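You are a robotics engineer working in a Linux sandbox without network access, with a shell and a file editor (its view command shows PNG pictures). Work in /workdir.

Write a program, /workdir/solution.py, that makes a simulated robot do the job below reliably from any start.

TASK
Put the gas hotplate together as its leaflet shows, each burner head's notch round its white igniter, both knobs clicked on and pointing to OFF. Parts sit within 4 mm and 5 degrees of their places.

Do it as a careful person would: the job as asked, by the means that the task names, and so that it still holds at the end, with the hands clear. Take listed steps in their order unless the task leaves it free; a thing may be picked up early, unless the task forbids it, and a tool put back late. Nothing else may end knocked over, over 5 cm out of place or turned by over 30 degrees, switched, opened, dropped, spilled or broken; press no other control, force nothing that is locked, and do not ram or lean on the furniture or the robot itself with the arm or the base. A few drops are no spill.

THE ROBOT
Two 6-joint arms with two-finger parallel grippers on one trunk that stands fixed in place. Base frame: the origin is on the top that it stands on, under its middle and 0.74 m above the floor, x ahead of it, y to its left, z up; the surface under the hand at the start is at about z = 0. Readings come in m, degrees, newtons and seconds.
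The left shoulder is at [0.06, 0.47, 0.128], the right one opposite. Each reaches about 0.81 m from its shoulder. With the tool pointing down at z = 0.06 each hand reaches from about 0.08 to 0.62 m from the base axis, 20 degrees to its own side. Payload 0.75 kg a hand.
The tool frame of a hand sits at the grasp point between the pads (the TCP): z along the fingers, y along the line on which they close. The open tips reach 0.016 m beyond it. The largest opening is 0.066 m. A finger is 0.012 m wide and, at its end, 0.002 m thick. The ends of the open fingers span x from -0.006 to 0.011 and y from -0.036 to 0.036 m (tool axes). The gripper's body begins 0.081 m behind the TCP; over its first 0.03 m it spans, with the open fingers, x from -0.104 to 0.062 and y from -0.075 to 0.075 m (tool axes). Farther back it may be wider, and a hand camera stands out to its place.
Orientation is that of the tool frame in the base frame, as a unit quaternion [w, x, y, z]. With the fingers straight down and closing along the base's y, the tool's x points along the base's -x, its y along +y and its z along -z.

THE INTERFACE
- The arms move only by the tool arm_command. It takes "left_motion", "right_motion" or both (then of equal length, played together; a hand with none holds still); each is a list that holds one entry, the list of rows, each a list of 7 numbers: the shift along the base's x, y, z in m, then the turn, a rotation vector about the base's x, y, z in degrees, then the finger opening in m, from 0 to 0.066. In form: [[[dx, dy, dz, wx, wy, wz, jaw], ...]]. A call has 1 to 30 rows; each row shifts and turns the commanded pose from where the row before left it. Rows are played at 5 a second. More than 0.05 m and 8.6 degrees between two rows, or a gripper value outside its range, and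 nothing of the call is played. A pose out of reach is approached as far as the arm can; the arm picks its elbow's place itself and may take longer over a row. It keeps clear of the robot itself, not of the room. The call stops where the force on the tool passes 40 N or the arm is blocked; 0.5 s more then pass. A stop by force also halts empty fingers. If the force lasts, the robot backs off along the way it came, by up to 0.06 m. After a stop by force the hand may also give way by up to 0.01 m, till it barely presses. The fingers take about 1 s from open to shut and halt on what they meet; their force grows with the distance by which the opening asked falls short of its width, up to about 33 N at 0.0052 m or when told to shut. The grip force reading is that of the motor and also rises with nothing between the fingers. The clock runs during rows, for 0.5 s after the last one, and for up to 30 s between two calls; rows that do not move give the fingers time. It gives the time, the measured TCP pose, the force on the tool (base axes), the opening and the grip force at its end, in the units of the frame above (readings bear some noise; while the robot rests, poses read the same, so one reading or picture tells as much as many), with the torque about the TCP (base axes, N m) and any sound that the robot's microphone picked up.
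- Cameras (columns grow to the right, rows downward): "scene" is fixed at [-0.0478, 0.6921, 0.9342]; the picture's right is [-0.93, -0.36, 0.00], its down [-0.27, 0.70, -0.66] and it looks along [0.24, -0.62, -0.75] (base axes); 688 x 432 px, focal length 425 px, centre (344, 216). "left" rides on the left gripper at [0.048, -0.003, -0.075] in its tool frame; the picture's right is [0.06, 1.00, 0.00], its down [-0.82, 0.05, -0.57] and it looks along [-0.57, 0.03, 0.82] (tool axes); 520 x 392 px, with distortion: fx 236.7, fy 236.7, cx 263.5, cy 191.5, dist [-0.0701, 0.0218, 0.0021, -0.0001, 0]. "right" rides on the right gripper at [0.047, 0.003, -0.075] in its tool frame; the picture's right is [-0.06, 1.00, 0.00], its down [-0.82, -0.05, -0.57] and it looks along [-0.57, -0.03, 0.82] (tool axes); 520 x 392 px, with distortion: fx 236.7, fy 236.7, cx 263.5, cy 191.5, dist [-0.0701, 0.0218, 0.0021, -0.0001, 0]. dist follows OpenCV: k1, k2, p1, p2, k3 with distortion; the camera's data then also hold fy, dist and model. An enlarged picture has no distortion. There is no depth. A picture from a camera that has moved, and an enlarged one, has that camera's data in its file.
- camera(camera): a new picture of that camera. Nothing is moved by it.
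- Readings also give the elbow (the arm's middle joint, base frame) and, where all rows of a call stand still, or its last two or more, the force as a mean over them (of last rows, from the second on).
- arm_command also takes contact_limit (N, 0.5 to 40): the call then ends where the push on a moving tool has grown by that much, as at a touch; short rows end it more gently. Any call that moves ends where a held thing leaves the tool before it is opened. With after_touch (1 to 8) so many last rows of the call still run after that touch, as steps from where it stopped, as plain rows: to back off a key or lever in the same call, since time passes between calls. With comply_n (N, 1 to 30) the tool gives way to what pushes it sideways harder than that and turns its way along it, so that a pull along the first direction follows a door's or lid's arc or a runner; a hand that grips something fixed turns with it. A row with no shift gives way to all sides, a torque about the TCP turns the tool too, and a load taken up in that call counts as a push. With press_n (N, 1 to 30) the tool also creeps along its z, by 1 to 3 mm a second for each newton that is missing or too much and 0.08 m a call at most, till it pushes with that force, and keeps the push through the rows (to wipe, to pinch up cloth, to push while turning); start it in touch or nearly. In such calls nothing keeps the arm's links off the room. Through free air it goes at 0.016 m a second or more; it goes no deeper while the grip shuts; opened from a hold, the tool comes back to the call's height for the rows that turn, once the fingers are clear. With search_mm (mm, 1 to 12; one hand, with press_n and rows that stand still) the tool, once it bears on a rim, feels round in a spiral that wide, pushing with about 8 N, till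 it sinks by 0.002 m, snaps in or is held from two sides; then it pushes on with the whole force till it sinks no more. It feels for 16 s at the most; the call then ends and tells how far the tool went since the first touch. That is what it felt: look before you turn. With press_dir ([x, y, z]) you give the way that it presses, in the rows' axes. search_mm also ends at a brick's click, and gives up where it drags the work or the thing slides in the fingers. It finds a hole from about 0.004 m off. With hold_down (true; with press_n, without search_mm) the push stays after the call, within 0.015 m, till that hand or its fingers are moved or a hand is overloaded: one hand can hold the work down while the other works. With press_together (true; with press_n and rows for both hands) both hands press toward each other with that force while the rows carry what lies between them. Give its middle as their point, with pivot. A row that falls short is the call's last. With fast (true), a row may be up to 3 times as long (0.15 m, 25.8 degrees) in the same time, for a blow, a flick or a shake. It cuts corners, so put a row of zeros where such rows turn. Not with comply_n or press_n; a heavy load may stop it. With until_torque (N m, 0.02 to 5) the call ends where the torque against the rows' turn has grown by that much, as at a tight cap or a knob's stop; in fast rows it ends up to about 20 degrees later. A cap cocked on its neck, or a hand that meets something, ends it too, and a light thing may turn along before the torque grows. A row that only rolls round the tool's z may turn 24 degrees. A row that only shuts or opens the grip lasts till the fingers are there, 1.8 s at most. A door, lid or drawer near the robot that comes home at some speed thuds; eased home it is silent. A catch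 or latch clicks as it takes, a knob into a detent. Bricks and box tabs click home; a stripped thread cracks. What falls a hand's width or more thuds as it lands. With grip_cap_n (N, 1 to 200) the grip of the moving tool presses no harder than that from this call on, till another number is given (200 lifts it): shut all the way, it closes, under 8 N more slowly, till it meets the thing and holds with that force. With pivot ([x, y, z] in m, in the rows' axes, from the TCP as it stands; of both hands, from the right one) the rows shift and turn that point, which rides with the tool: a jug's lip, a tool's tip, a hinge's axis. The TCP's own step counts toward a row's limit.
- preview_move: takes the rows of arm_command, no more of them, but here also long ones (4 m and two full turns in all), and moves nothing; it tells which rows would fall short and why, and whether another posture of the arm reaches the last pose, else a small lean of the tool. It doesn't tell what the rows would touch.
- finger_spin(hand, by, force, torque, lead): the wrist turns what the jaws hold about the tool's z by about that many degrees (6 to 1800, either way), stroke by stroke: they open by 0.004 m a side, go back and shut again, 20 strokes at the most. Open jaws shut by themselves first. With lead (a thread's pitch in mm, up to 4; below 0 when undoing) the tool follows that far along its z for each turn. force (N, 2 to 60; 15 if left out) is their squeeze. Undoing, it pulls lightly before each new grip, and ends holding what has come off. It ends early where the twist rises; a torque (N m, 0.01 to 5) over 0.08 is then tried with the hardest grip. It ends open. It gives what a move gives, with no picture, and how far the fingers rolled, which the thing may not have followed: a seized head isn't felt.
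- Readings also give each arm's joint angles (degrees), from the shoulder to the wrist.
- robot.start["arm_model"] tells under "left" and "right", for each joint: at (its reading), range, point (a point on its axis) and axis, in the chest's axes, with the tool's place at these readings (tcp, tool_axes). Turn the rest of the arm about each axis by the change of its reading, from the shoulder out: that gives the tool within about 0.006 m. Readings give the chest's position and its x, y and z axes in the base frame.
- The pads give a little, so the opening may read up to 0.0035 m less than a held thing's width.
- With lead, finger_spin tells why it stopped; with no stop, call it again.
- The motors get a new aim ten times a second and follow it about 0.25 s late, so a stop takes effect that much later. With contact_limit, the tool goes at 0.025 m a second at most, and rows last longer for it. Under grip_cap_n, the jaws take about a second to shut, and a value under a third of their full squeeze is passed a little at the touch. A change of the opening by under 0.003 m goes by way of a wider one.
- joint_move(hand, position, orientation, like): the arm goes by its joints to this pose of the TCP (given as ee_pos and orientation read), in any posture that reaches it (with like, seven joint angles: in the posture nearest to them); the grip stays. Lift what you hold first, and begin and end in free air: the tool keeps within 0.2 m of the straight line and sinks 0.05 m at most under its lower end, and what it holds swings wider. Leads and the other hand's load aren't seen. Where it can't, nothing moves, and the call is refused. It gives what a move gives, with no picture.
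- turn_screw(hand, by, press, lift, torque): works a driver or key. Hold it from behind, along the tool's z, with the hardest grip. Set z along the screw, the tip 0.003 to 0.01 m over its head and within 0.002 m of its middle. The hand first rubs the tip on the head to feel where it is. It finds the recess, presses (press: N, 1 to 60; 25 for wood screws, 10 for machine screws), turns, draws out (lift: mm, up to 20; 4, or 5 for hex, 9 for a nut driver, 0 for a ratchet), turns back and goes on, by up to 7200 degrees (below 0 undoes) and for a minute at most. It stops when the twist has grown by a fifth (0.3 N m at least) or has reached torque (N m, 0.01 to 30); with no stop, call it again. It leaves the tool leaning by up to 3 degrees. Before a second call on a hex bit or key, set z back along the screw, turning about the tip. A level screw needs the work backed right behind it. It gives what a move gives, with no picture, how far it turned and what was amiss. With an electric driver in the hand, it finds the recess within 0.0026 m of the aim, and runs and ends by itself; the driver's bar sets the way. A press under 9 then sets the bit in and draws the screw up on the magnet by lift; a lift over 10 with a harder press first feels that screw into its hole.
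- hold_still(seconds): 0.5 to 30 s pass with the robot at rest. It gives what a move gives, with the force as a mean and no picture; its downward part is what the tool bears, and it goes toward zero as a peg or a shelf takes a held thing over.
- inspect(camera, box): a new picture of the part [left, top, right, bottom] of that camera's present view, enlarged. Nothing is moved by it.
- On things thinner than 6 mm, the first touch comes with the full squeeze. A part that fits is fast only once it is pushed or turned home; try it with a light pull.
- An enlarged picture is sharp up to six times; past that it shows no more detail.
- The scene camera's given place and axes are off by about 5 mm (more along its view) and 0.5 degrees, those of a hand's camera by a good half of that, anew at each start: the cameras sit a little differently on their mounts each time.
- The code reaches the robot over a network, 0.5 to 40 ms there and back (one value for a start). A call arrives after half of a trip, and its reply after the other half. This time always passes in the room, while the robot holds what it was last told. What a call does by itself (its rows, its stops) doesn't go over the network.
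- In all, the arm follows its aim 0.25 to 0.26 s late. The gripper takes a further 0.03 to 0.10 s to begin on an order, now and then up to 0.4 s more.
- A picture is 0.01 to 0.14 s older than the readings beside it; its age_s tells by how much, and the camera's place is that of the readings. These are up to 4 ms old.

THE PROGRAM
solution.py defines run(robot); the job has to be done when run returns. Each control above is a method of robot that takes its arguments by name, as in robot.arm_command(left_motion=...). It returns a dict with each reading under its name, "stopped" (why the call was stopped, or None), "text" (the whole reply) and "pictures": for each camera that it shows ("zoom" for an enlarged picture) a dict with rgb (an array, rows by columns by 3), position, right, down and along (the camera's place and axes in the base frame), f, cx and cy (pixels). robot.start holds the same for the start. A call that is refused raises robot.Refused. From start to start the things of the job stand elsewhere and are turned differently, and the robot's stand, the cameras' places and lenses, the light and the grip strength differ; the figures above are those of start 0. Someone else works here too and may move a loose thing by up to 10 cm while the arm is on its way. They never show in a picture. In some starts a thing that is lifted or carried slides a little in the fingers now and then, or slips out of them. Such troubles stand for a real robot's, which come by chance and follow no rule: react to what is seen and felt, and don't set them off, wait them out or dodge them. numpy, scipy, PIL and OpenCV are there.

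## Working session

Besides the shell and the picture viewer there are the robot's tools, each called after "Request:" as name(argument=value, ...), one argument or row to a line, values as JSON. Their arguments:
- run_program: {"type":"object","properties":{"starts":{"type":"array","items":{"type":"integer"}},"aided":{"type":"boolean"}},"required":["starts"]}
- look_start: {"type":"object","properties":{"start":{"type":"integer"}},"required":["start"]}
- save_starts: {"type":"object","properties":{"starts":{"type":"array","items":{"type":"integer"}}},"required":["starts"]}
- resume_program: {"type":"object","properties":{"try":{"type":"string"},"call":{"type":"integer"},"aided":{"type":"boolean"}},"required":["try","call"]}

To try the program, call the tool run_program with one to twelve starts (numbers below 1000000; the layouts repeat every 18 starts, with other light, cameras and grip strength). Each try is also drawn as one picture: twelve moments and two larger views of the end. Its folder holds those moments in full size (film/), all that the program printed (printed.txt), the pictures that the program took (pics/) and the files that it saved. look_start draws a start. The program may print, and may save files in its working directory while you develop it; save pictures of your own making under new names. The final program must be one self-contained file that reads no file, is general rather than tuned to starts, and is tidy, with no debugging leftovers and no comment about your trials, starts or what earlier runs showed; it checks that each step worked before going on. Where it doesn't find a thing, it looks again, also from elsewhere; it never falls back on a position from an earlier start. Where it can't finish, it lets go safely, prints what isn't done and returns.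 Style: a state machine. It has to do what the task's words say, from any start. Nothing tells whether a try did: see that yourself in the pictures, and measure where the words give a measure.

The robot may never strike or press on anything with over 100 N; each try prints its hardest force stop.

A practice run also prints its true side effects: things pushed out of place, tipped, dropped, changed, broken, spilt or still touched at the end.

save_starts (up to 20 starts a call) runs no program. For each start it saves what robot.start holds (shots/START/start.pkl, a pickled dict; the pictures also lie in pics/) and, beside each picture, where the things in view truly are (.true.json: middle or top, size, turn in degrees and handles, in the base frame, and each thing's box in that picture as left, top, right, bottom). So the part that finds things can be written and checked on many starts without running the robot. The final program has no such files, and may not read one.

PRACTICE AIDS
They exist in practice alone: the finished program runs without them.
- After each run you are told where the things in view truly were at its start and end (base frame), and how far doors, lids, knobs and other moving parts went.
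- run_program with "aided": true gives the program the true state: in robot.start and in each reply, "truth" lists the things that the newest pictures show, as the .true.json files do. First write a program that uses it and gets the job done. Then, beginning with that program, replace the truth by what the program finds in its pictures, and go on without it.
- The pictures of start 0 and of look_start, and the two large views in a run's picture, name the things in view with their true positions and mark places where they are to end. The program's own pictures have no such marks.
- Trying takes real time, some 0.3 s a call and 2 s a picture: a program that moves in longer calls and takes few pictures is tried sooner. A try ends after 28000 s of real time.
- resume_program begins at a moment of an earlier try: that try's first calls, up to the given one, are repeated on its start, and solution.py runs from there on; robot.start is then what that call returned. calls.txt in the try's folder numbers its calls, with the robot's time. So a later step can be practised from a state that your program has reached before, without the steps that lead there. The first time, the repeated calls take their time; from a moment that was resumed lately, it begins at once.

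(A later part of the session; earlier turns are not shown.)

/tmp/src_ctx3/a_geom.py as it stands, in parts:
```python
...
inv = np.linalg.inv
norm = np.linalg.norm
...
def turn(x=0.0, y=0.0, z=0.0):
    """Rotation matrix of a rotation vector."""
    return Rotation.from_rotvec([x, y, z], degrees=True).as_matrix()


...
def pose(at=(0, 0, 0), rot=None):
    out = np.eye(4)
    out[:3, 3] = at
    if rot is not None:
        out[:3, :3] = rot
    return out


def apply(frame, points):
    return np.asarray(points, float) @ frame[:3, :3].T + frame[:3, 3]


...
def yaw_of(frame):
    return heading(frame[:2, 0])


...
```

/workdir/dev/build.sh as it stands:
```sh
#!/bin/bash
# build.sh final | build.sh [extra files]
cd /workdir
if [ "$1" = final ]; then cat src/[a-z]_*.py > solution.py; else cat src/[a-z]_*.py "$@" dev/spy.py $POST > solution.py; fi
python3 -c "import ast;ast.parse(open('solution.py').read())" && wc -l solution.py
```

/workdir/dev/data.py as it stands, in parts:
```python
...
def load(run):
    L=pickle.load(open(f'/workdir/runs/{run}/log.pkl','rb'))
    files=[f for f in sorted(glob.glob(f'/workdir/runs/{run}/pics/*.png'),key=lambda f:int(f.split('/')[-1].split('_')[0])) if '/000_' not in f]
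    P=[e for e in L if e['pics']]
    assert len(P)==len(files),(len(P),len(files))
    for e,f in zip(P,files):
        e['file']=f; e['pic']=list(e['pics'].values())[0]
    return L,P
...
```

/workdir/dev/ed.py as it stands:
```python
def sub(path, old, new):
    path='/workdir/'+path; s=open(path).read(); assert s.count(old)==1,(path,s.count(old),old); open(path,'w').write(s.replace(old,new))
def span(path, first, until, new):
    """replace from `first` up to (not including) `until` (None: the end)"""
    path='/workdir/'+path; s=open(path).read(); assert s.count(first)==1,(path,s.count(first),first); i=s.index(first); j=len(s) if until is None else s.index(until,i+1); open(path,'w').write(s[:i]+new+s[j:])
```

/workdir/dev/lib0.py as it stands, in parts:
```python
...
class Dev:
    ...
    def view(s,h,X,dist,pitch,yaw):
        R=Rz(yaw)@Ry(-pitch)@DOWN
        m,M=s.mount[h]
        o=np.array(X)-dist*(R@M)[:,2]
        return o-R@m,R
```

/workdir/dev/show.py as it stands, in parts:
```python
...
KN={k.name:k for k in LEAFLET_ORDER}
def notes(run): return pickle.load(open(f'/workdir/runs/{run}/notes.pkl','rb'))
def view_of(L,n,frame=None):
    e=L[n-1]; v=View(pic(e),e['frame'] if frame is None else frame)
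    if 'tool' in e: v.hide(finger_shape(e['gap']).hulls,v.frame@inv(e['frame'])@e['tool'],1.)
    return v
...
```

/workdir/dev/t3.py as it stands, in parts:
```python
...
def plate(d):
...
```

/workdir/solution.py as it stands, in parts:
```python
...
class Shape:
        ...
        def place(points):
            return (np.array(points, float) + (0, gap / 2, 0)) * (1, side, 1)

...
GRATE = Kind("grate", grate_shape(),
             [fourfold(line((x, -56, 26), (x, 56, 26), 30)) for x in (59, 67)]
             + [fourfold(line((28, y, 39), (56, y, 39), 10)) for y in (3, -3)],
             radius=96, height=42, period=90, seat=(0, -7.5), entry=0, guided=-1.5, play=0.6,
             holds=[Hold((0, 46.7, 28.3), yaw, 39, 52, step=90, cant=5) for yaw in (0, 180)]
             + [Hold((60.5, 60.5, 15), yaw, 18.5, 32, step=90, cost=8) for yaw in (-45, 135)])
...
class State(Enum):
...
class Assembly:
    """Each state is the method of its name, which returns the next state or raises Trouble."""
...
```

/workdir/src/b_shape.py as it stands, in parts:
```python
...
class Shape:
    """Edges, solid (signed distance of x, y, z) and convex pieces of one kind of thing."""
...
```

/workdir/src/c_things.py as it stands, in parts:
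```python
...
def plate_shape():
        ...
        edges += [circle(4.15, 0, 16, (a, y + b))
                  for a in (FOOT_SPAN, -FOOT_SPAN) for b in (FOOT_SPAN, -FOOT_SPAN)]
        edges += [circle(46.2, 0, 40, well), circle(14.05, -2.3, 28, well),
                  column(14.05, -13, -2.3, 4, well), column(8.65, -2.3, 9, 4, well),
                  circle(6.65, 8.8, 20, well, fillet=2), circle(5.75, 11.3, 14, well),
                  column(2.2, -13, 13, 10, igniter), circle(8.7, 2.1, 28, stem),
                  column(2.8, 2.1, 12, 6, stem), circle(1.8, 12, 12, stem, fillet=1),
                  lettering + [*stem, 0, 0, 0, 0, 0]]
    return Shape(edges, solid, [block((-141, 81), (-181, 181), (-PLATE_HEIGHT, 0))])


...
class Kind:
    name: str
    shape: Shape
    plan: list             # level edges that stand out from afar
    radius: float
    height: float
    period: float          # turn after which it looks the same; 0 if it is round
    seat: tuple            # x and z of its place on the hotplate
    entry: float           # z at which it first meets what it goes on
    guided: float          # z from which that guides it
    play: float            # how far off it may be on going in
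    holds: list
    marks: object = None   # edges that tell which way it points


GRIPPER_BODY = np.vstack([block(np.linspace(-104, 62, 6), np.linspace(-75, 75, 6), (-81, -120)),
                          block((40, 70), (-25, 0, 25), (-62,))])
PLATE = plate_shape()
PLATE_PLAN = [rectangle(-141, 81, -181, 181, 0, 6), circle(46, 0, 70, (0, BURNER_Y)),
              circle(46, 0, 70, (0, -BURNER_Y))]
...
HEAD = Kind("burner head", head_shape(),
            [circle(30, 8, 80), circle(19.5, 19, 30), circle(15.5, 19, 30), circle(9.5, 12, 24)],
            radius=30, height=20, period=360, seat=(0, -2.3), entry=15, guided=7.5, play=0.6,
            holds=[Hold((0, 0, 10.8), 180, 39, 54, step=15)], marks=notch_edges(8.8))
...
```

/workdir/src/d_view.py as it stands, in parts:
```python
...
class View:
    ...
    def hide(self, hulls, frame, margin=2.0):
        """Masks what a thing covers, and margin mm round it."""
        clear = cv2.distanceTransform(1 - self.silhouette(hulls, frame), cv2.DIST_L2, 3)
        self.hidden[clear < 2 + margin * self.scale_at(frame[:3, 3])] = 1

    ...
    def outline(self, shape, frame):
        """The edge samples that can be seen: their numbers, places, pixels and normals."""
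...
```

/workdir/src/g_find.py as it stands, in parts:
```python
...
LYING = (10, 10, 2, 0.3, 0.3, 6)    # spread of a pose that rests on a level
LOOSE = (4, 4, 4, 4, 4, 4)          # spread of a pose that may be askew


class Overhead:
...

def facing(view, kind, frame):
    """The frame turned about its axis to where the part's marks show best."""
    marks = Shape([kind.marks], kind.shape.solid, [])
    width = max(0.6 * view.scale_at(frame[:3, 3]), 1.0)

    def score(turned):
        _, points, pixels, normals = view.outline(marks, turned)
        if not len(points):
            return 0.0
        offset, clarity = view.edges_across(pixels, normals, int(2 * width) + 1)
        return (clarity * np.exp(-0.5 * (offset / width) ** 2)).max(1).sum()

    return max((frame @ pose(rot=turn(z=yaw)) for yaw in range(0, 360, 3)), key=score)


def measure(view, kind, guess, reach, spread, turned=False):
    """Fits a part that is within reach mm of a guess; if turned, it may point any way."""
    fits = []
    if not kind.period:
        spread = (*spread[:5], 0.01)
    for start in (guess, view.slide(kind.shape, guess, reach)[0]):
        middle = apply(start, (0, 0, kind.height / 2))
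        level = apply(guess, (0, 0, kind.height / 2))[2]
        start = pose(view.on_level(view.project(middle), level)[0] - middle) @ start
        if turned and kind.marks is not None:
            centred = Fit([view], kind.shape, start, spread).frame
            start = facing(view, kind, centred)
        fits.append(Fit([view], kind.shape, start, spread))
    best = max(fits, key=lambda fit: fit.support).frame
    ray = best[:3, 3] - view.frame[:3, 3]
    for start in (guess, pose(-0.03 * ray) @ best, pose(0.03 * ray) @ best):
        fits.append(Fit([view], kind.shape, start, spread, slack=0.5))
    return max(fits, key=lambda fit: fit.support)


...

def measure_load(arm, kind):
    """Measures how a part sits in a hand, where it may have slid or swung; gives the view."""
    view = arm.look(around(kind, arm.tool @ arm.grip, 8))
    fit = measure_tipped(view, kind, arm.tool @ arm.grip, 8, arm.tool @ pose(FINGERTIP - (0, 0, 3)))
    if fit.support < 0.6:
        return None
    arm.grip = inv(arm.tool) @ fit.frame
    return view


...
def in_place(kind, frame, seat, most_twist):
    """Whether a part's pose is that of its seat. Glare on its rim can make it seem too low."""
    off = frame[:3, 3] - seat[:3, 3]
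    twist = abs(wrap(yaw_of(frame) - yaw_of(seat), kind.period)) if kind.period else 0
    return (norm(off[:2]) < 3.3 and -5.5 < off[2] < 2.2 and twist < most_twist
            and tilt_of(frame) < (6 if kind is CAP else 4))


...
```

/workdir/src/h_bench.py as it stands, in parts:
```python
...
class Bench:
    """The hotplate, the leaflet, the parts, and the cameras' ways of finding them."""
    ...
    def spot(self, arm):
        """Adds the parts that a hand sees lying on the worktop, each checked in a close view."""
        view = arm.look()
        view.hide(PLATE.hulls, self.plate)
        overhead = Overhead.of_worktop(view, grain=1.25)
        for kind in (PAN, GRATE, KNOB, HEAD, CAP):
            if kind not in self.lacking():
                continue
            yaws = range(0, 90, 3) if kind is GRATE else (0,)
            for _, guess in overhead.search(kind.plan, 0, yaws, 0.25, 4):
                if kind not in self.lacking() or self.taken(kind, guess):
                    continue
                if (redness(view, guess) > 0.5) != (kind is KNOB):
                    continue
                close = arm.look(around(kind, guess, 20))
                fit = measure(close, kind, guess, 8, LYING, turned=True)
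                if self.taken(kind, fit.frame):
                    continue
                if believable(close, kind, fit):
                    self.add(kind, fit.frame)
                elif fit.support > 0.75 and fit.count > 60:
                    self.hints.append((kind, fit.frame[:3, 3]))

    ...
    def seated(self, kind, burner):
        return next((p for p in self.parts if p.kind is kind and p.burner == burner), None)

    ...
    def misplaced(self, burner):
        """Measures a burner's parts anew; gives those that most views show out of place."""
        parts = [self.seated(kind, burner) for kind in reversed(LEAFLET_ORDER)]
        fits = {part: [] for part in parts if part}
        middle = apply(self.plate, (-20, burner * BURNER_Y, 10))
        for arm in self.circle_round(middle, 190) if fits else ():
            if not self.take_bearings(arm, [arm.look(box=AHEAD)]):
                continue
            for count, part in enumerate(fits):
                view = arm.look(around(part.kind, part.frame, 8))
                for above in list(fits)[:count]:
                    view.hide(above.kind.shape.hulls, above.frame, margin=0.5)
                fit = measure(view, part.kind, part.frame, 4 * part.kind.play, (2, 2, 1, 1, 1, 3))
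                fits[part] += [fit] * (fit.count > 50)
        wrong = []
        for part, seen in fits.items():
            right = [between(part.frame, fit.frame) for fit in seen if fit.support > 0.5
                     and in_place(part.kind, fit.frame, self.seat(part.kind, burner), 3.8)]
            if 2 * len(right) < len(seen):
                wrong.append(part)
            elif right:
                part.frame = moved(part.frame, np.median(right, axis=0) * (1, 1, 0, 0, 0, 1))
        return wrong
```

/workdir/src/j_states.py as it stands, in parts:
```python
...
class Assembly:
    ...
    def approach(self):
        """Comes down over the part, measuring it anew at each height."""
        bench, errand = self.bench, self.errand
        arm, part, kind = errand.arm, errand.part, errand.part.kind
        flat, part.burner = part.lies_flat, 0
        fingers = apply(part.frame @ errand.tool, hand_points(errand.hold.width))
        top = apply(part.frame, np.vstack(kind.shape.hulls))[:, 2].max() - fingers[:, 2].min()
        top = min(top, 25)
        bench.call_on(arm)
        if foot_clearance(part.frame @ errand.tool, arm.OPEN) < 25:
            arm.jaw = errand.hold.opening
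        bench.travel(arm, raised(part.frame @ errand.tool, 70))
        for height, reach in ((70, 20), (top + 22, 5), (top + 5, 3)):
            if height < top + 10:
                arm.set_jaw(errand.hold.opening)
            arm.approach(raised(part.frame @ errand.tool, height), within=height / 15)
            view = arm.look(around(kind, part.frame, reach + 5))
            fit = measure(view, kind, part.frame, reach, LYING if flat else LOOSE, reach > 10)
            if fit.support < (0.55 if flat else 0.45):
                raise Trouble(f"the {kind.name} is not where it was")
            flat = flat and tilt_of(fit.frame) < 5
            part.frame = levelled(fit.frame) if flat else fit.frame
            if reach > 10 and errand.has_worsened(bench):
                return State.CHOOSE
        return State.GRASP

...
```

```bash
cd /workdir/dev && cat show.py | head -20; cat > notch.py <<'E'
from show import *
import glob
out=[]
marks=Shape([HEAD.marks],HEAD.shape.solid,[])
for d in sorted(sum((glob.glob(f'/workdir/runs/{r}_start*') for r in sys.argv[2:]),[])):
    run=d.split('/')[-1]; L,P=load(run); N=notes(run); state=None; above=[]
    for m in N:
        if m['what']=='state': state=m['name']
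        if m['what']=='bearings': above=[]; plate=m['plate']
        if m['what']=='measure' and state=='check':
            if 'head' not in m['kind']: above.append((KN[m['kind']],m['guess'])); continue
            v=view_of(L,m['view'],m['frame'])
            for k,F in above: v.hide(k.shape.hulls,F,margin=0.5)
            T=[t for t in L[m['view']-1].get('truth',[]) if 'head' in t['name']]
            if not T: continue
            t=min(T,key=lambda t:norm(np.array(t['centre'])*1000-m['out'][:3,3])); ty=t['yaw']+90
            n=len(v.outline(marks,m['out'])[1]); res=[]
            for off in (None,5,-5):
                g=m['guess'] if off is None else m['guess']@pose(rot=turn(z=ty+off+yaw_of(plate)-yaw_of(m['guess'])))
                f=measure(v,HEAD,g,m['reach'],m['spread'])
                sig=np.sqrt(inv(f.info+np.diag(1/np.square([2,2,1,1,1,30.])))[5,5])
                res.append((yaw_of(f.frame)-yaw_of(plate)-ty,sig,f.support,f.count))
            out.append((run,m['view'],len(above),n,ty,res))
pickle.dump(out,open(sys.argv[1],'wb'))
E
sed -i 's/np.sqrt(inv(/np.sqrt(np.linalg.inv(/' notch.py; time (python3 notch.py /tmp/n1.pkl 039 028 & python3 notch.py /tmp/n2.pkl 037 025; wait); cat > notch2.py <<'E'
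import pickle,numpy as np,collections
O=pickle.load(open('/tmp/n1.pkl','rb'))+pickle.load(open('/tmp/n2.pkl','rb'))
np.set_printoptions(precision=2,suppress=True,linewidth=200)
for lv in (0,1,2,3):
  for lo,hi in ((0,1),(1,6),(6,12),(12,20),(20,30),(30,99)):
    S=[o for o in O if o[2]==lv and lo<=o[3]<hi]
    if S:
        R=np.array([o[5] for o in S]); print(lv,(lo,hi),len(S),'err sd',R[:,:,0].std(0),'mean',R[:,:,0].mean(0),'max',np.abs(R[:,:,0]).max(0),'sig',np.percentile(R[:,0,1],[0,50,100]))
E
python3 notch2.py
```

```text
"""show.py run n n ... : pictures with what was fitted on them"""
from core import *
import sys
KN={k.name:k for k in LEAFLET_ORDER}
def notes(run): return pickle.load(open(f'/workdir/runs/{run}/notes.pkl','rb'))
def view_of(L,n,frame=None):
    e=L[n-1]; v=View(pic(e),e['frame'] if frame is None else frame)
    if 'tool' in e: v.hide(finger_shape(e['gap']).hulls,v.frame@inv(e['frame'])@e['tool'],1.)
    return v
def show(run,ns,scale=1):
    L,P=load(run); N=notes(run); ims=[]
    for n in ns:
        if 'file' not in L[n-1]: continue
        v=view_of(L,n); items=[]
        for m in N:
            if m.get('view')!=n: continue
            C=v.frame@inv(m['frame'])
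            if m['what']=='measure': items.append((KN[m['kind']].shape,C@m['out']))
            if m['what']=='bearings':
                items.append((joined(PLATE,[(KN[k].shape,inv(m['plate'])@F) for k,F in m['parts']]),C@m['out']))
0 (12, 20) 176 err sd [0.34 0.34 0.46] mean [0.09 0.1  0.06] max [0.89 0.93 3.99] sig [0.11 0.12 0.21]
0 (20, 30) 88 err sd [0.3 0.3 0.3] mean [0.08 0.08 0.07] max [0.67 0.68 0.65] sig [0.09 0.1  0.1 ]
1 (0, 1) 129 err sd [0.46 0.6  0.57] mean [ 0.1   5.06 -5.04] max [2.41 8.39 7.95] sig [ 0.42 26.55 29.62]
1 (1, 6) 65 err sd [0.82 2.42 2.66] mean [-0.09  2.26 -2.36] max [3.47 6.52 7.57] sig [ 0.27  0.38 28.72]
1 (12, 20) 27 err sd [0.51 2.54 1.06] mean [0.04 0.92 0.06] max [1.2  8.4  4.87] sig [0.15 0.17 0.18]
1 (20, 30) 70 err sd [0.47 2.22 1.92] mean [-0.02  0.85 -0.58] max [ 1.01  8.03 11.3 ] sig [0.14 0.16 0.17]
2 (0, 1) 108 err sd [0.61 0.2  0.59] mean [ 0.08  5.03 -5.08] max [2.36 6.64 9.44] sig [12.76 28.12 29.89]
2 (1, 6) 86 err sd [0.92 2.45 2.89] mean [ 0.09  2.91 -3.48] max [ 4.66  6.9  11.59] sig [ 0.28  0.42 29.83]
2 (12, 20) 83 err sd [0.47 2.52 2.01] mean [-0.01  1.26 -0.56] max [ 1.18  7.81 10.31] sig [0.15 0.18 0.2 ]
2 (20, 30) 14 err sd [0.37 3.7  1.44] mean [-0.09  2.56  0.6 ] max [0.7  9.29 3.39] sig [0.15 0.16 0.18]
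3 (0, 1) 110 err sd [0.71 0.26 0.53] mean [ 0.2   5.04 -4.96] max [3.49 6.88 7.18] sig [ 4.06 28.05 29.82]
3 (1, 6) 65 err sd [0.62 2.51 2.94] mean [ 0.11  2.85 -3.43] max [2.27 6.41 9.37] sig [ 0.28  0.42 29.88]
3 (6, 12) 3 err sd [0.62 0.63 0.17] mean [ 0.17  0.23 -0.33] max [1.01 1.1  0.48] sig [0.18 0.2  0.28]
3 (12, 20) 80 err sd [0.46 2.17 2.16] mean [-0.02  0.86 -0.06] max [ 1.03  8.19 10.58] sig [0.15 0.18 0.22]
3 (20, 30) 6 err sd [0.39 0.41 2.35] mean [0.07 0.12 1.15] max [0.64 0.62 6.32] sig [0.15 0.16 0.17]
real	2m23.348s
user	3m36.191s
sys	0m1.957s
```

```bash
cd /workdir/dev && python3 - <<'E'
from ed import *
import re
span('src/g_find.py','def facing(view, kind, frame):','    width = max(0.6','''def facing(view, kind, frame, within):
    """The frame turned about its axis, within so many degrees, to where the marks show best."""
''')
sub('src/g_find.py','view.outline(marks, turned)','view.outline(kind.marked, turned)')
sub('src/g_find.py','for yaw in range(0, 360, 3)), key=score)','for yaw in range(-within, within + 1, 3)), key=score)')
sub('src/g_find.py','''def measure(view, kind, guess, reach, spread, turned=False):
    """Fits a part that is within reach mm of a guess; if turned, it may point any way."""''','''def measure(view, kind, guess, reach, spread, turned=0):
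    """Fits a part that is within reach mm of a guess and may be turned by so many degrees."""''')
sub('src/g_find.py','facing(view, kind, centred)','facing(view, kind, centred, turned)')
for f in ('h_bench',):
    p=f'/workdir/src/{f}.py'; s=open(p).read(); open(p,'w').write(s.replace('turned=True','turned=180'))
sub('src/j_states.py','for height, reach in ((70, 20), (top + 22, 5), (top + 5, 3)):','for height, reach, turned in ((70, 20, 180), (top + 22, 5, 0), (top + 5, 3, 0)):')
sub('src/j_states.py','LOOSE, reach > 10)','LOOSE, turned)')
sub('src/j_states.py','if reach > 10 and errand.has_worsened','if turned and errand.has_worsened')
sub('src/c_things.py','''    marks: object = None   # edges that tell which way it points
''','''    marks: object = None   # edges that tell which way it points

    @property
    def marked(self):
        """The shape with no edges but those that tell which way it points."""
        return self.shape if self.marks is None else Shape([self.marks], self.shape.solid, [])
''')
sub('dev/notch.py',"m['reach'],m['spread'])","m['reach'],m['spread'],9)")
sub('dev/notch.py',"f.support,f.count))","f.support,f.count,in_place(HEAD,f.frame,plate@pose((0,88*np.sign(apply(inv(plate),f.frame[:3,3])[1]),-2.3)),99) and f.support>.5))")
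sub('dev/notch2.py',"'sig',np.percentile(R[:,0,1],[0,50,100])","'bad',((R[:,0,4]==0)&(R[:,0,3]>50)).sum(),'few',(R[:,0,3]<=50).sum(),'>1.5',(np.abs(R[:,:,0])>1.5).sum(0)")
E
time (python3 notch.py /tmp/n1.pkl 039 028 & python3 notch.py /tmp/n2.pkl 037 025; wait); python3 notch2.py
```

```text
0 (12, 20) 176 err sd [0.34 0.34 0.46] mean [0.09 0.09 0.07] max [0.93 0.89 3.99] bad 0 few 0 >1.5 [0 0 1]
0 (20, 30) 88 err sd [0.3 0.3 0.3] mean [0.08 0.07 0.07] max [0.68 0.68 0.67] bad 0 few 0 >1.5 [0 0 0]
1 (0, 1) 129 err sd [4.99 5.1  4.8 ] mean [-4.49  0.62 -8.55] max [ 9.5  15.55 14.27] bad 0 few 0 >1.5 [ 80 128 126]
1 (1, 6) 65 err sd [2.21 2.25 4.2 ] mean [-0.42  0.91 -1.82] max [11.01  7.99 14.18] bad 0 few 0 >1.5 [ 5 18 14]
1 (12, 20) 27 err sd [0.51 2.53 1.07] mean [0.07 0.94 0.1 ] max [1.12 8.4  4.91] bad 0 few 0 >1.5 [0 3 1]
1 (20, 30) 70 err sd [0.47 2.4  1.7 ] mean [-0.02  0.95 -0.34] max [ 1.03  8.03 11.3 ] bad 0 few 0 >1.5 [ 0 10  4]
2 (0, 1) 108 err sd [4.26 4.78 4.64] mean [-5.73  0.38 -9.65] max [11.36 11.57 17.99] bad 0 few 0 >1.5 [ 70 108 108]
2 (1, 6) 86 err sd [1.8  2.55 3.59] mean [-0.03  1.4  -2.64] max [ 8.33  6.9  13.99] bad 0 few 0 >1.5 [11 33 35]
2 (12, 20) 83 err sd [0.5  2.5  2.03] mean [-0.    1.23 -0.01] max [1.74 7.81 7.95] bad 0 few 0 >1.5 [ 1 17 11]
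2 (20, 30) 14 err sd [0.37 3.15 2.2 ] mean [-0.09  1.65  0.28] max [0.7  9.29 5.77] bad 0 few 0 >1.5 [0 5 4]
3 (0, 1) 110 err sd [4.73 4.61 4.72] mean [ -4.82   1.09 -10.44] max [11.1  10.95 16.94] bad 0 few 1 >1.5 [ 68 108 108]
3 (1, 6) 65 err sd [2.29 3.02 4.27] mean [-0.29  1.17 -2.55] max [12.18  8.12 19.1 ] bad 0 few 0 >1.5 [ 7 24 24]
3 (6, 12) 3 err sd [0.65 0.66 0.62] mean [0.19 0.24 0.15] max [1.08 1.14 1.01] bad 0 few 0 >1.5 [0 0 0]
3 (12, 20) 80 err sd [0.78 2.19 2.78] mean [0.06 0.91 0.  ] max [ 5.53  8.19 18.28] bad 1 few 0 >1.5 [ 1 14 12]
3 (20, 30) 6 err sd [0.43 0.39 2.36] mean [0.09 0.06 1.09] max [0.73 0.65 6.31] bad 0 few 0 >1.5 [0 0 1]
real	2m35.023s
user	4m40.049s
sys	0m1.193s
```

```bash
cd /workdir/dev && python3 - <<'E'
import pickle,numpy as np
O=pickle.load(open('/tmp/n1.pkl','rb'))+pickle.load(open('/tmp/n2.pkl','rb'))
np.set_printoptions(precision=2,suppress=True,linewidth=200)
k=0
for o in O:
    R=np.array(o[5])
    if o[3]>=12 and np.abs(R[:,0]).max()>1.5 and o[2]>=2:
        k+=1
        if k<22: print(o[0],o[1],o[3],R[:,0],R[:,2],R[:,3])
E
python3 show.py 039_start415 1003 1009 1016 1036
```

```text
028_start211 996 17 [1.74 0.83 0.82] [0.83 0.82 0.82] [81. 82. 82.]
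028_start214 1245 17 [0.4  6.35 0.3 ] [0.89 0.79 0.89] [84. 84. 83.]
028_start214 1402 17 [0.29 6.01 0.29] [0.9  0.82 0.9 ] [81. 89. 81.]
028_start214 1647 14 [ 0.28 -0.71 -3.2 ] [0.85 0.78 0.79] [78. 79. 77.]
028_start214 1670 17 [0.35 6.5  0.33] [0.89 0.76 0.9 ] [83. 83. 82.]
028_start216 974 16 [0.15 7.14 0.11] [0.81 0.73 0.81] [80. 79. 80.]
028_start216 1277 14 [0.21 3.01 5.13] [0.86 0.72 0.74] [77. 78. 81.]
028_start217 1026 17 [ 0.07  0.09 -6.44] [0.79 0.8  0.67] [82. 82. 88.]
028_start217 1267 12 [-0.74 -2.07 -0.78] [0.92 0.91 0.9 ] [73. 70. 73.]
028_start217 1290 13 [5.53 4.96 0.28] [0.91 0.87 0.89] [69. 69. 76.]
028_start219 948 23 [-0.7  -2.29 -5.77] [0.72 0.72 0.72] [87. 85. 98.]
028_start220 1013 16 [0.14 7.46 4.83] [0.87 0.76 0.68] [84. 78. 79.]
028_start220 1214 14 [0.17 0.26 5.07] [0.86 0.85 0.71] [80. 81. 79.]
028_start221 1035 22 [-0.15  7.28  3.3 ] [0.77 0.64 0.65] [90. 89. 92.]
028_start221 1154 17 [-0.22  7.3  -0.24] [0.84 0.75 0.87] [83. 83. 83.]
028_start221 1421 16 [-0.11 -0.1   4.44] [0.87 0.86 0.79] [83. 83. 82.]
028_start222 1018 14 [-0.54  2.54 -0.54] [0.85 0.73 0.85] [79. 81. 79.]
039_start319 1018 17 [ 0.71  0.87 -7.95] [0.8  0.8  0.75] [84. 83. 80.]
039_start333 979 13 [0.17 7.81 0.17] [0.91 0.83 0.91] [80. 76. 80.]
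039_start333 1347 12 [0.13 7.6  5.64] [0.91 0.86 0.85] [76. 73. 78.]
039_start344 1020 17 [-0.26 -0.24  3.29] [0.83 0.83 0.62] [81. 81. 82.]
```

View /workdir/pics/m1.png

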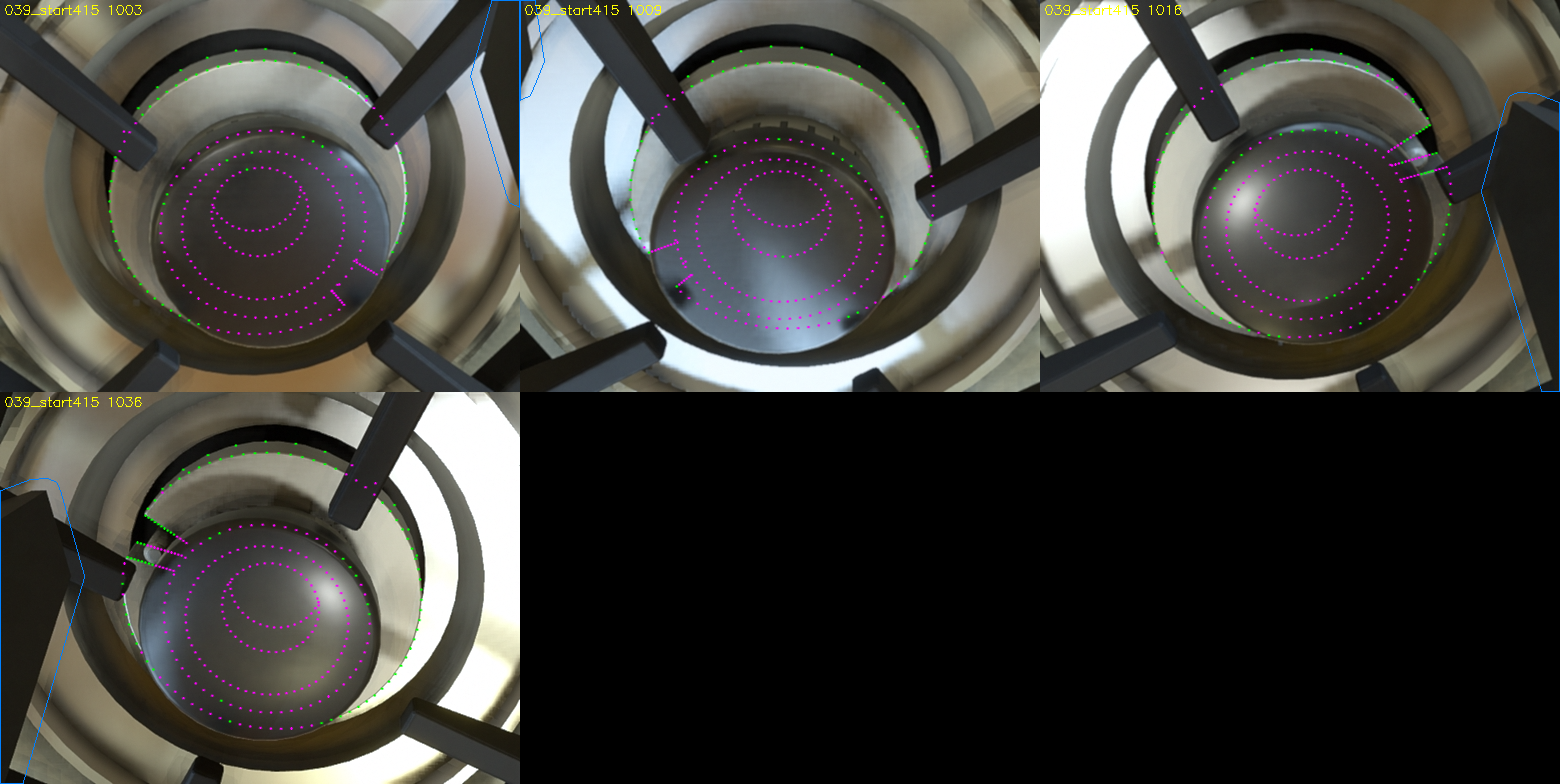

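```bash
cd /workdir/dev && python3 - <<'E'
from ed import *
span('src/g_find.py','def facing(view, kind, frame, within):','    width = max(0.6','''def facing(view, kind, frame):
    """The frame turned about its axis to where the part's marks show best."""
''')
sub('src/g_find.py','for yaw in range(-within, within + 1, 3)), key=score)','for yaw in range(0, 360, 3)), key=score)')
sub('src/g_find.py','''def measure(view, kind, guess, reach, spread, turned=0):
    """Fits a part that is within reach mm of a guess and may be turned by so many degrees."""''','''def measure(view, kind, guess, reach, spread, turned=False):
    """Fits a part that is within reach mm of a guess; if turned, it may point any way."""''')
sub('src/g_find.py','facing(view, kind, centred, turned)','facing(view, kind, centred)')
p='/workdir/src/h_bench.py'; s=open(p).read(); open(p,'w').write(s.replace('turned=180','turned=True'))
sub('src/j_states.py','for height, reach, turned in ((70, 20, 180), (top + 22, 5, 0), (top + 5, 3, 0)):','for height, reach in ((70, 20), (top + 22, 5), (top + 5, 3)):')
sub('src/j_states.py','LOOSE, turned)','LOOSE, reach > 10)')
sub('src/j_states.py','if turned and errand.has_worsened','if reach > 10 and errand.has_worsened')
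sub('src/g_find.py','def measure_load(arm, kind):','''def measure_seated(view, kind, guess):
    """Fits a part that has been seated; also tells whether the view shows which way it points."""
    marked = kind.marks is not None and len(view.outline(kind.marked, guess)[1]) >= 12
    fits = [measure(view, kind, guess @ pose(rot=turn(z=twist)), 4 * kind.play, SEATED)
            for twist in ((0, -4, 4) if marked else (0,))]
    return max(fits, key=lambda fit: fit.support + 0.03 * (fit is fits[0])), marked


def measure_load(arm, kind):''')
sub('src/g_find.py','''that may be askew
''','''that may be askew
SEATED = (2, 2, 1, 1, 1, 3)         # spread of a pose that has only its play
''')
sub('src/c_things.py','return self.shape if self.marks is None else Shape(','return Shape(')
sub('dev/notch.py',"f=measure(v,HEAD,g,m['reach'],m['spread'],9)","f,mk=measure_seated(v,HEAD,g)")
sub('dev/notch.py',"and f.support>.5))","and f.support>.5,mk))")
E
time (python3 notch.py /tmp/n1.pkl 039 028 & python3 notch.py /tmp/n2.pkl 037 025; wait); python3 notch2.py; python3 - <<'E'
import pickle,numpy as np,collections
O=pickle.load(open('/tmp/n1.pkl','rb'))+pickle.load(open('/tmp/n2.pkl','rb'))
np.set_printoptions(precision=2,suppress=True,linewidth=200)
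for o in O:
    R=np.array(o[5])
    if ((np.abs(R[:,0])>1.5)&(R[:,5]>0)).any(): print(o[0],o[1],o[2],o[3],R[:,0],R[:,2],R[:,3],R[:,5])
print(collections.Counter((o[2],bool(o[5][0][5])) for o in O))
E
```

```text
0 (12, 20) 176 err sd [0.34 0.34 0.46] mean [0.09 0.1  0.06] max [0.89 0.93 3.99] bad 0 few 0 >1.5 [0 0 1]
0 (20, 30) 88 err sd [0.3 0.3 0.3] mean [0.08 0.08 0.07] max [0.67 0.68 0.65] bad 0 few 0 >1.5 [0 0 0]
1 (0, 1) 129 err sd [0.46 0.6  0.57] mean [ 0.1   5.06 -5.04] max [2.41 8.39 7.95] bad 0 few 0 >1.5 [  3 128 129]
1 (1, 6) 65 err sd [0.82 2.42 2.66] mean [-0.09  2.26 -2.36] max [3.47 6.52 7.57] bad 0 few 0 >1.5 [ 4 29 30]
1 (12, 20) 27 err sd [0.5  0.51 0.48] mean [ 0.04  0.06 -0.01] max [1.2  1.23 0.95] bad 0 few 0 >1.5 [0 0 0]
1 (20, 30) 70 err sd [0.47 0.47 0.86] mean [-0.02  0.02 -0.12] max [1.01 1.02 6.07] bad 0 few 0 >1.5 [0 0 1]
2 (0, 1) 108 err sd [0.61 0.2  0.59] mean [ 0.08  5.03 -5.08] max [2.36 6.64 9.44] bad 0 few 0 >1.5 [  4 108 108]
2 (1, 6) 86 err sd [0.92 2.45 2.89] mean [ 0.09  2.91 -3.48] max [ 4.66  6.9  11.59] bad 0 few 0 >1.5 [ 5 52 52]
2 (12, 20) 83 err sd [0.47 1.19 0.5 ] mean [-0.01  0.21 -0.06] max [1.18 7.04 1.63] bad 0 few 0 >1.5 [0 3 1]
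2 (20, 30) 14 err sd [0.37 0.48 0.37] mean [-0.09  0.09 -0.1 ] max [0.7  1.2  0.73] bad 0 few 0 >1.5 [0 0 0]
3 (0, 1) 110 err sd [0.71 0.26 0.53] mean [ 0.2   5.04 -4.96] max [3.49 6.88 7.18] bad 0 few 0 >1.5 [  4 110 109]
3 (1, 6) 65 err sd [0.62 2.51 2.94] mean [ 0.11  2.85 -3.43] max [2.27 6.41 9.37] bad 0 few 0 >1.5 [ 2 37 39]
3 (6, 12) 3 err sd [0.62 0.63 0.17] mean [ 0.17  0.23 -0.33] max [1.01 1.1  0.48] bad 0 few 0 >1.5 [0 0 0]
3 (12, 20) 80 err sd [0.47 1.22 0.46] mean [-0.03  0.2  -0.06] max [1.03 7.6  0.96] bad 0 few 0 >1.5 [0 2 0]
3 (20, 30) 6 err sd [0.39 0.41 0.43] mean [0.07 0.12 0.12] max [0.64 0.62 0.66] bad 0 few 0 >1.5 [0 0 0]
028_start211 996 2 17 [0.78 0.81 1.63] [0.82 0.82 0.8 ] [82. 83. 81.] [1. 1. 1.]
028_start219 746 1 22 [-0.17 -0.74 -6.07] [0.87 0.83 0.82] [ 98.  99. 103.] [1. 1. 1.]
039_start373 1370 3 16 [-0.35  6.8  -0.37] [0.82 0.79 0.81] [82. 77. 81.] [1. 1. 1.]
025_start146 1106 2 15 [0.44 2.15 0.31] [0.79 0.8  0.79] [78. 79. 77.] [1. 1. 1.]
037_start352 1043 2 13 [0.31 7.04 0.37] [0.86 0.81 0.84] [77. 78. 77.] [1. 1. 1.]
037_start352 1166 2 15 [-0.61  6.97  0.45] [0.81 0.81 0.83] [80. 75. 77.] [1. 1. 1.]
037_start389 502 0 16 [ 0.2   0.17 -3.99] [0.84 0.84 0.85] [288. 289. 291.] [1. 1. 1.]
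Counter({(0, True): 264, (1, False): 194, (2, False): 194, (3, False): 177, (1, True): 97, (2, True): 97, (3, True): 87})
real	3m26.894s
user	6m18.268s
sys	0m1.184s
```

```bash
cd /workdir/dev && python3 - <<'E'
from ed import *
sub('src/h_bench.py','''        """Measures a burner's parts anew; gives those that most views show out of place."""
''','''        """Measures a burner's parts anew; gives those that most views show out of place.

        A view that shows which way a part points outweighs two that do not.
        """
''')
sub('src/h_bench.py','''                fit = measure(view, part.kind, part.frame, 4 * part.kind.play, (2, 2, 1, 1, 1, 3))
                fits[part] += [fit] * (fit.count > 50)
''','''                fit, marked = measure_seated(view, part.kind, part.frame)
                if fit.count > 50:
                    fits[part] += [fit] * (3 if marked else 1)
''')
sub('src/h_bench.py','burner), 3.8)]','burner), 4.3)]')
E
cd /workdir; cat > dev/x_headtwist.py <<'E'

_ch = Assembly.choose; _mp = Bench.misplaced; _tw = {'n': 0}
def _choose(a):
    r = _ch(a)
    e = a.errand
    if r is State.APPROACH and e.part.kind is HEAD and e.burner:
        _tw['n'] += 1; k = int(a.bench.plate[0, 3] * 1000) % 4
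        if _tw['n'] == 1 + k % 2:
            _tw['t'] = (e.part, (5, -5)[k // 2]); e.target = e.target @ pose(rot=turn(z=_tw['t'][1] * .9)); print('INJECT head twist')
    return r
def _misplaced(b, burner):
    if 't' in _tw and _tw['t'][0].burner == burner:
        part, tw = _tw['t']
        if not b.seated(GRATE, burner): return []
        part.frame = part.frame @ pose(rot=turn(z=yaw_of(b.plate) - yaw_of(part.frame))); del _tw['t']
    return _mp(b, burner)
Assembly.choose = _choose; Bench.misplaced = _misplaced
E
dev/build.sh final; diff dev/final_029.py solution.py; awk 'length>100' solution.py; dev/build.sh dev/x_headtwist.py
```

```text
2122 solution.py
396c396
<     cost: float = 0.0    # over 0 for a makeshift
---
>     cost: float = 0.0    # over 0 for a makeshift, in which the part may turn
419a420,424
>     @property
>     def marked(self):
>         """The shape with no edges but those that tell which way it points."""
>         return Shape([self.marks], self.shape.solid, [])
> 
703a709
>     EASY = (10.0, 75.0, 0.0, 95.0, 0.0)    # the outer five joints with the hand down at half reach
767c773
<         joints = chain.rest + [swing * chain.axes[0, 2], 0, 0, 0, 0, 0]
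---
>         joints = np.r_[chain.rest[0] + swing * chain.axes[0, 2], self.EASY]
982a989
> SEATED = (2, 2, 1, 1, 1, 3)         # spread of a pose that has only its play
1065d1071
<     marks = Shape([kind.marks], kind.shape.solid, [])
1069c1075
<         _, points, pixels, normals = view.outline(marks, turned)
---
>         _, points, pixels, normals = view.outline(kind.marked, turned)
1110a1117,1124
> def measure_seated(view, kind, guess):
>     """Fits a part that has been seated; also tells whether the view shows which way it points."""
>     marked = kind.marks is not None and len(view.outline(kind.marked, guess)[1]) >= 12
>     fits = [measure(view, kind, guess @ pose(rot=turn(z=twist)), 4 * kind.play, SEATED)
>             for twist in ((0, -4, 4) if marked else (0,))]
>     return max(fits, key=lambda fit: fit.support + 0.03 * (fit is fits[0])), marked
> 
> 
1555c1569,1572
<         """Measures a burner's parts anew; gives those that most views show out of place."""
---
>         """Measures a burner's parts anew; gives those that most views show out of place.
> 
>         A view that shows which way a part points outweighs two that do not.
>         """
1566,1567c1583,1585
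<                 fit = measure(view, part.kind, part.frame, 4 * part.kind.play, (2, 2, 1, 1, 1, 3))
<                 fits[part] += [fit] * (fit.count > 50)
---
>                 fit, marked = measure_seated(view, part.kind, part.frame)
>                 if fit.count > 50:
>                     fits[part] += [fit] * (3 if marked else 1)
1571c1589
<                      and in_place(part.kind, fit.frame, self.seat(part.kind, burner), 3.8)]
---
>                      and in_place(part.kind, fit.frame, self.seat(part.kind, burner), 4.3)]
1597d1614
<     fast: bool = False    # whether a knob has withstood a pull
1604,1605c1621,1623
<         heard = any(sound in self.arm.sounds for sound in ("snap", "click"))
<         return self.part.kind is KNOB and bool(self.burner) and (heard or self.fast)
---
>         """Whether a knob has been heard to click on, and not to pop off since."""
>         snap, click, pop = map(self.arm.sounds.rfind, ("snap", "click", "pop"))
>         return self.part.kind is KNOB and bool(self.burner) and max(snap, click) > pop
1619c1637
<         return now > self.cost + CRAMPED / 2 and not self.clicked()
---
>         return now > self.cost + CRAMPED / 2
1656c1674
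<             costs = taking[:, None] + leaving + abs(lean) / 20 + hold.cost
---
>             costs = taking[:, None] + leaving + abs(lean) / 20 + hold.cost * (4 if burner else 1)
1914,1915d1931
<         if errand.clicked():
<             return State.CLICK
1967d1982
<                 errand.misses = 0
1972c1987
<         """Pushes the knob home and sets it to OFF. If no click is heard, a light pull tells."""
---
>         """Pushes the knob home, harder if it has not been heard to click."""
1974d1988
<         arm = errand.arm
1976,1988c1990,1993
<             if push < 10 or not errand.clicked():
<                 arm.lower(raised(errand.goal(), -6), push)
<         if not errand.clicked():
<             try:
<                 arm.rise(5, pull=8)
<                 return State.WITHDRAW
<             except Stuck:
<                 errand.fast = True
<         for _ in range(5):
<             twist = arm.miss(errand.goal())[5]
<             if abs(twist) > 1:
<                 arm.move(moved(arm.tool, np.array([0, 0, 0, 0, 0, twist])))
<         return State.RELEASE
---
>             errand.arm.lower(raised(errand.goal(), -6), push)
>             if errand.clicked():
>                 return State.RELEASE
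>         return State.WITHDRAW
2027c2032
<             errand.fast, arm.sounds = False, ""
---
>             arm.sounds = ""
2030,2035c2035,2036
<         if errand.burner and in_place(kind, part.frame, errand.target, most_twist=3):
<             part.burner = errand.burner
<         elif errand.clicked() and errand.misses < 3:
<             errand.misses += 1
<             return State.APPROACH
<         elif errand.clicked():
---
>         home = errand.clicked() if kind is KNOB else errand.burner
>         if home and in_place(kind, part.frame, errand.target, most_twist=3):
2045,2046c2046
<                 if part.kind is not KNOB:    # a knob is fast, and is not forced off
<                     part.burner = 0
---
>                 part.burner = 0
2254 solution.py
```

Request:
run_program(
  starts=[300,301,302,303,304,307,308,309,310,311,313,314],
  aided=true,
)

```text
start 300: the program ran to its end; ended at 1675 s after 1297 calls; force stops 0; side effects: none; picture: runs/045_start300/film.png
truly, at the start (base frame, m): drip pan middle [0.422, 0.252, 0.01], turned -87.0 degrees; burner head middle [0.585, 0.422, 0.01], turned -115.0 degrees; burner cap middle [0.31, 0.3, 0.008], turned 152.0 degrees; small grate middle [0.414, -0.355, 0.021], turned -88.0 degrees; drip pan middle [0.306, 0.47, 0.01], turned 90.0 degrees; burner head middle [0.479, 0.494, 0.01], turned 16.0 degrees; burner cap middle [0.245, -0.486, 0.008], turned -102.0 degrees; small grate middle [0.238, -0.336, 0.021], turned -171.0 degrees; red knob middle [0.468, -0.495, 0.014], turned -19.0 degrees; red knob middle [0.333, -0.471, 0.014], turned -164.0 degrees; gas hotplate middle [0.349, -0.015, 0.039], turned -90.0 degrees; hotplate leaflet middle [0.63, 0.106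, 0.133], turned -87.0 degrees
truly, at the end (base frame, m): drip pan middle [0.368, -0.103, 0.063], turned -78.0 degrees; burner head middle [0.37, -0.103, 0.072], turned -87.0 degrees; burner cap middle [0.371, 0.074, 0.084], turned 138.0 degrees; small grate middle [0.369, -0.104, 0.078], turned 0.0 degrees; drip pan middle [0.371, 0.074, 0.063], turned 26.0 degrees; burner head middle [0.37, 0.074, 0.072], turned -90.0 degrees; burner cap middle [0.37, -0.103, 0.084], turned -102.0 degrees; small grate middle [0.369, 0.074, 0.078], turned 90.0 degrees; red knob middle [0.262, -0.103, 0.08], turned -90.0 degrees; red knob middle [0.262, 0.073, 0.08], turned -90.0 degrees; coffee filter ring middle [0.355, -0.845, 0.013], turned -90.0 degrees; linen tray middle [0.375, 0.87, 0.023], turned 0.0 degrees; coffee basket middle [0.405, -0.965, 0.023], turned -90.0 degrees
                                                                                                                                                                                                                                                                                                                                                                                                                                                                                                                                                                                                                                                                                                                                                                                                                                                                                                                                                                                                                                                                                                                                                                                                                                                                                                                                                                                                                                                                                                                                                                         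                                                                                                                                                                                                                                                                                                                                                                                                                                                                                                                                                                                                                                                                                                                                                                                                                                                                                                                                                                                                                         .

start 301: the program ran to its end; ended at 1782 s after 1385 calls; force stops 0; side effects: none; picture: runs/045_start301/film.png
truly, at the start (base frame, m): drip pan middle [0.384, 0.325, 0.01], turned -64.0 degrees; burner head middle [0.242, 0.351, 0.01], turned -129.0 degrees; burner cap middle [0.422, 0.534, 0.008], turned -43.0 degrees; small grate middle [0.469, -0.352, 0.021], turned 6.0 degrees; drip pan middle [0.626, 0.289, 0.01], turned 147.0 degrees; burner head middle [0.332, 0.513, 0.01], turned -176.0 degrees; burner cap middle [0.592, -0.34, 0.008], turned -178.0 degrees; small grate middle [0.233, -0.366, 0.021], turned 80.0 degrees; red knob middle [0.399, -0.47, 0.014], turned 168.0 degrees; red knob middle [0.418, -0.548, 0.014], turned 119.0 degrees; gas hotplate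 middle [0.348, -0.015, 0.039], turned -90.0 degrees; hotplate leaflet middle [0.61, -0.04, 0.133], turned -96.0 degrees; coffee filter ring middle [0.355, -0.845, 0.013], turned -90.0 degrees
truly, at the end (base frame, m): drip pan middle [0.37, 0.074, 0.063], turned -86.0 degrees; burner head middle [0.37, -0.103, 0.072], turned -86.0 degrees; burner cap middle [0.371, 0.072, 0.084], turned -103.0 degrees; small grate middle [0.369, -0.104, 0.078], turned 0.0 degrees; drip pan middle [0.37, -0.104, 0.063], turned 169.0 degrees; burner head middle [0.37, 0.072, 0.072], turned -91.0 degrees; burner cap middle [0.371, -0.104, 0.084], turned -116.0 degrees; small grate middle [0.369, 0.074, 0.078], turned 0.0 degrees; red knob middle [0.262, 0.073, 0.08], turned -90.0 degrees; red knob middle [0.262, -0.103, 0.08], turned -90.0 degrees; coffee filter ring middle [0.355, -0.845, 0.013], turned -90.0 degrees; linen tray middle [0.375, 0.87, 0.023], turned 0.0 degrees; coffee basket middle [0.405, -0.965, 0.023], turned -90.0 degrees
                                                                                                                                                                                                                                                                                                                                                                                                                                                                                                                                                                                                                                                                                                                                                                                                                                                                                                                                                                                                                                                                                                                                                                                                                                                                                                                                                                                                       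                                                                                                                                                                                                                                                                                                                                                                                                                                                                                                                                                                                                                                                                                                                                                                                                                                                                                                                                                                                                                                                                                                                                                                                           .

start 302: the program ran to its end; ended at 1540 s after 1214 calls; force stops 0; side effects: none; picture: runs/045_start302/film.png
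truly, at the start (base frame, m): drip pan middle [0.401, 0.331, 0.01], turned -84.0 degrees; burner head middle [0.536, 0.392, 0.01], turned -163.0 degrees; burner cap middle [0.061, 0.259, 0.008], turned 165.0 degrees; small grate middle [0.412, -0.277, 0.021], turned -89.0 degrees; drip pan middle [0.251, 0.361, 0.01], turned -104.0 degrees; burner head middle [0.435, 0.464, 0.01], turned 40.0 degrees; burner cap middle [0.541, -0.41, 0.008], turned -39.0 degrees; small grate middle [0.222, -0.303, 0.021], turned -98.0 degrees; red knob middle [0.254, -0.48, 0.014], turned -101.0 degrees; red knob middle [0.435, -0.408, 0.014], turned -46.0 degrees; gas hotplate middle [0.298, 0.035, 0.039], turned -90.0 degrees; hotplate leaflet middle [0.579, 0.022, 0.133], turned -89.0 degrees
truly, at the end (base frame, m): drip pan middle [0.321, -0.055, 0.063], turned -56.0 degrees; burner head middle [0.32, -0.052, 0.072], turned -88.0 degrees; burner cap middle [0.321, 0.122, 0.084], turned -150.0 degrees; small grate middle [0.319, 0.124, 0.078], turned 0.0 degrees; drip pan middle [0.32, 0.124, 0.063], turned -116.0 degrees; burner head middle [0.321, 0.123, 0.072], turned -90.0 degrees; burner cap middle [0.321, -0.052, 0.084], turned 22.0 degrees; small grate middle [0.319, -0.054, 0.078], turned -90.0 degrees; red knob middle [0.212, -0.053, 0.08], turned -90.0 degrees; red knob middle [0.212, 0.123, 0.08], turned -90.0 degrees; coffee filter ring middle [0.305, -0.795, 0.013], turned -90.0 degrees; coffee basket middle [0.355, -0.915, 0.023], turned -90.0 degrees; linen tray middle [0.325, 0.92, 0.023], turned 0.0 degrees
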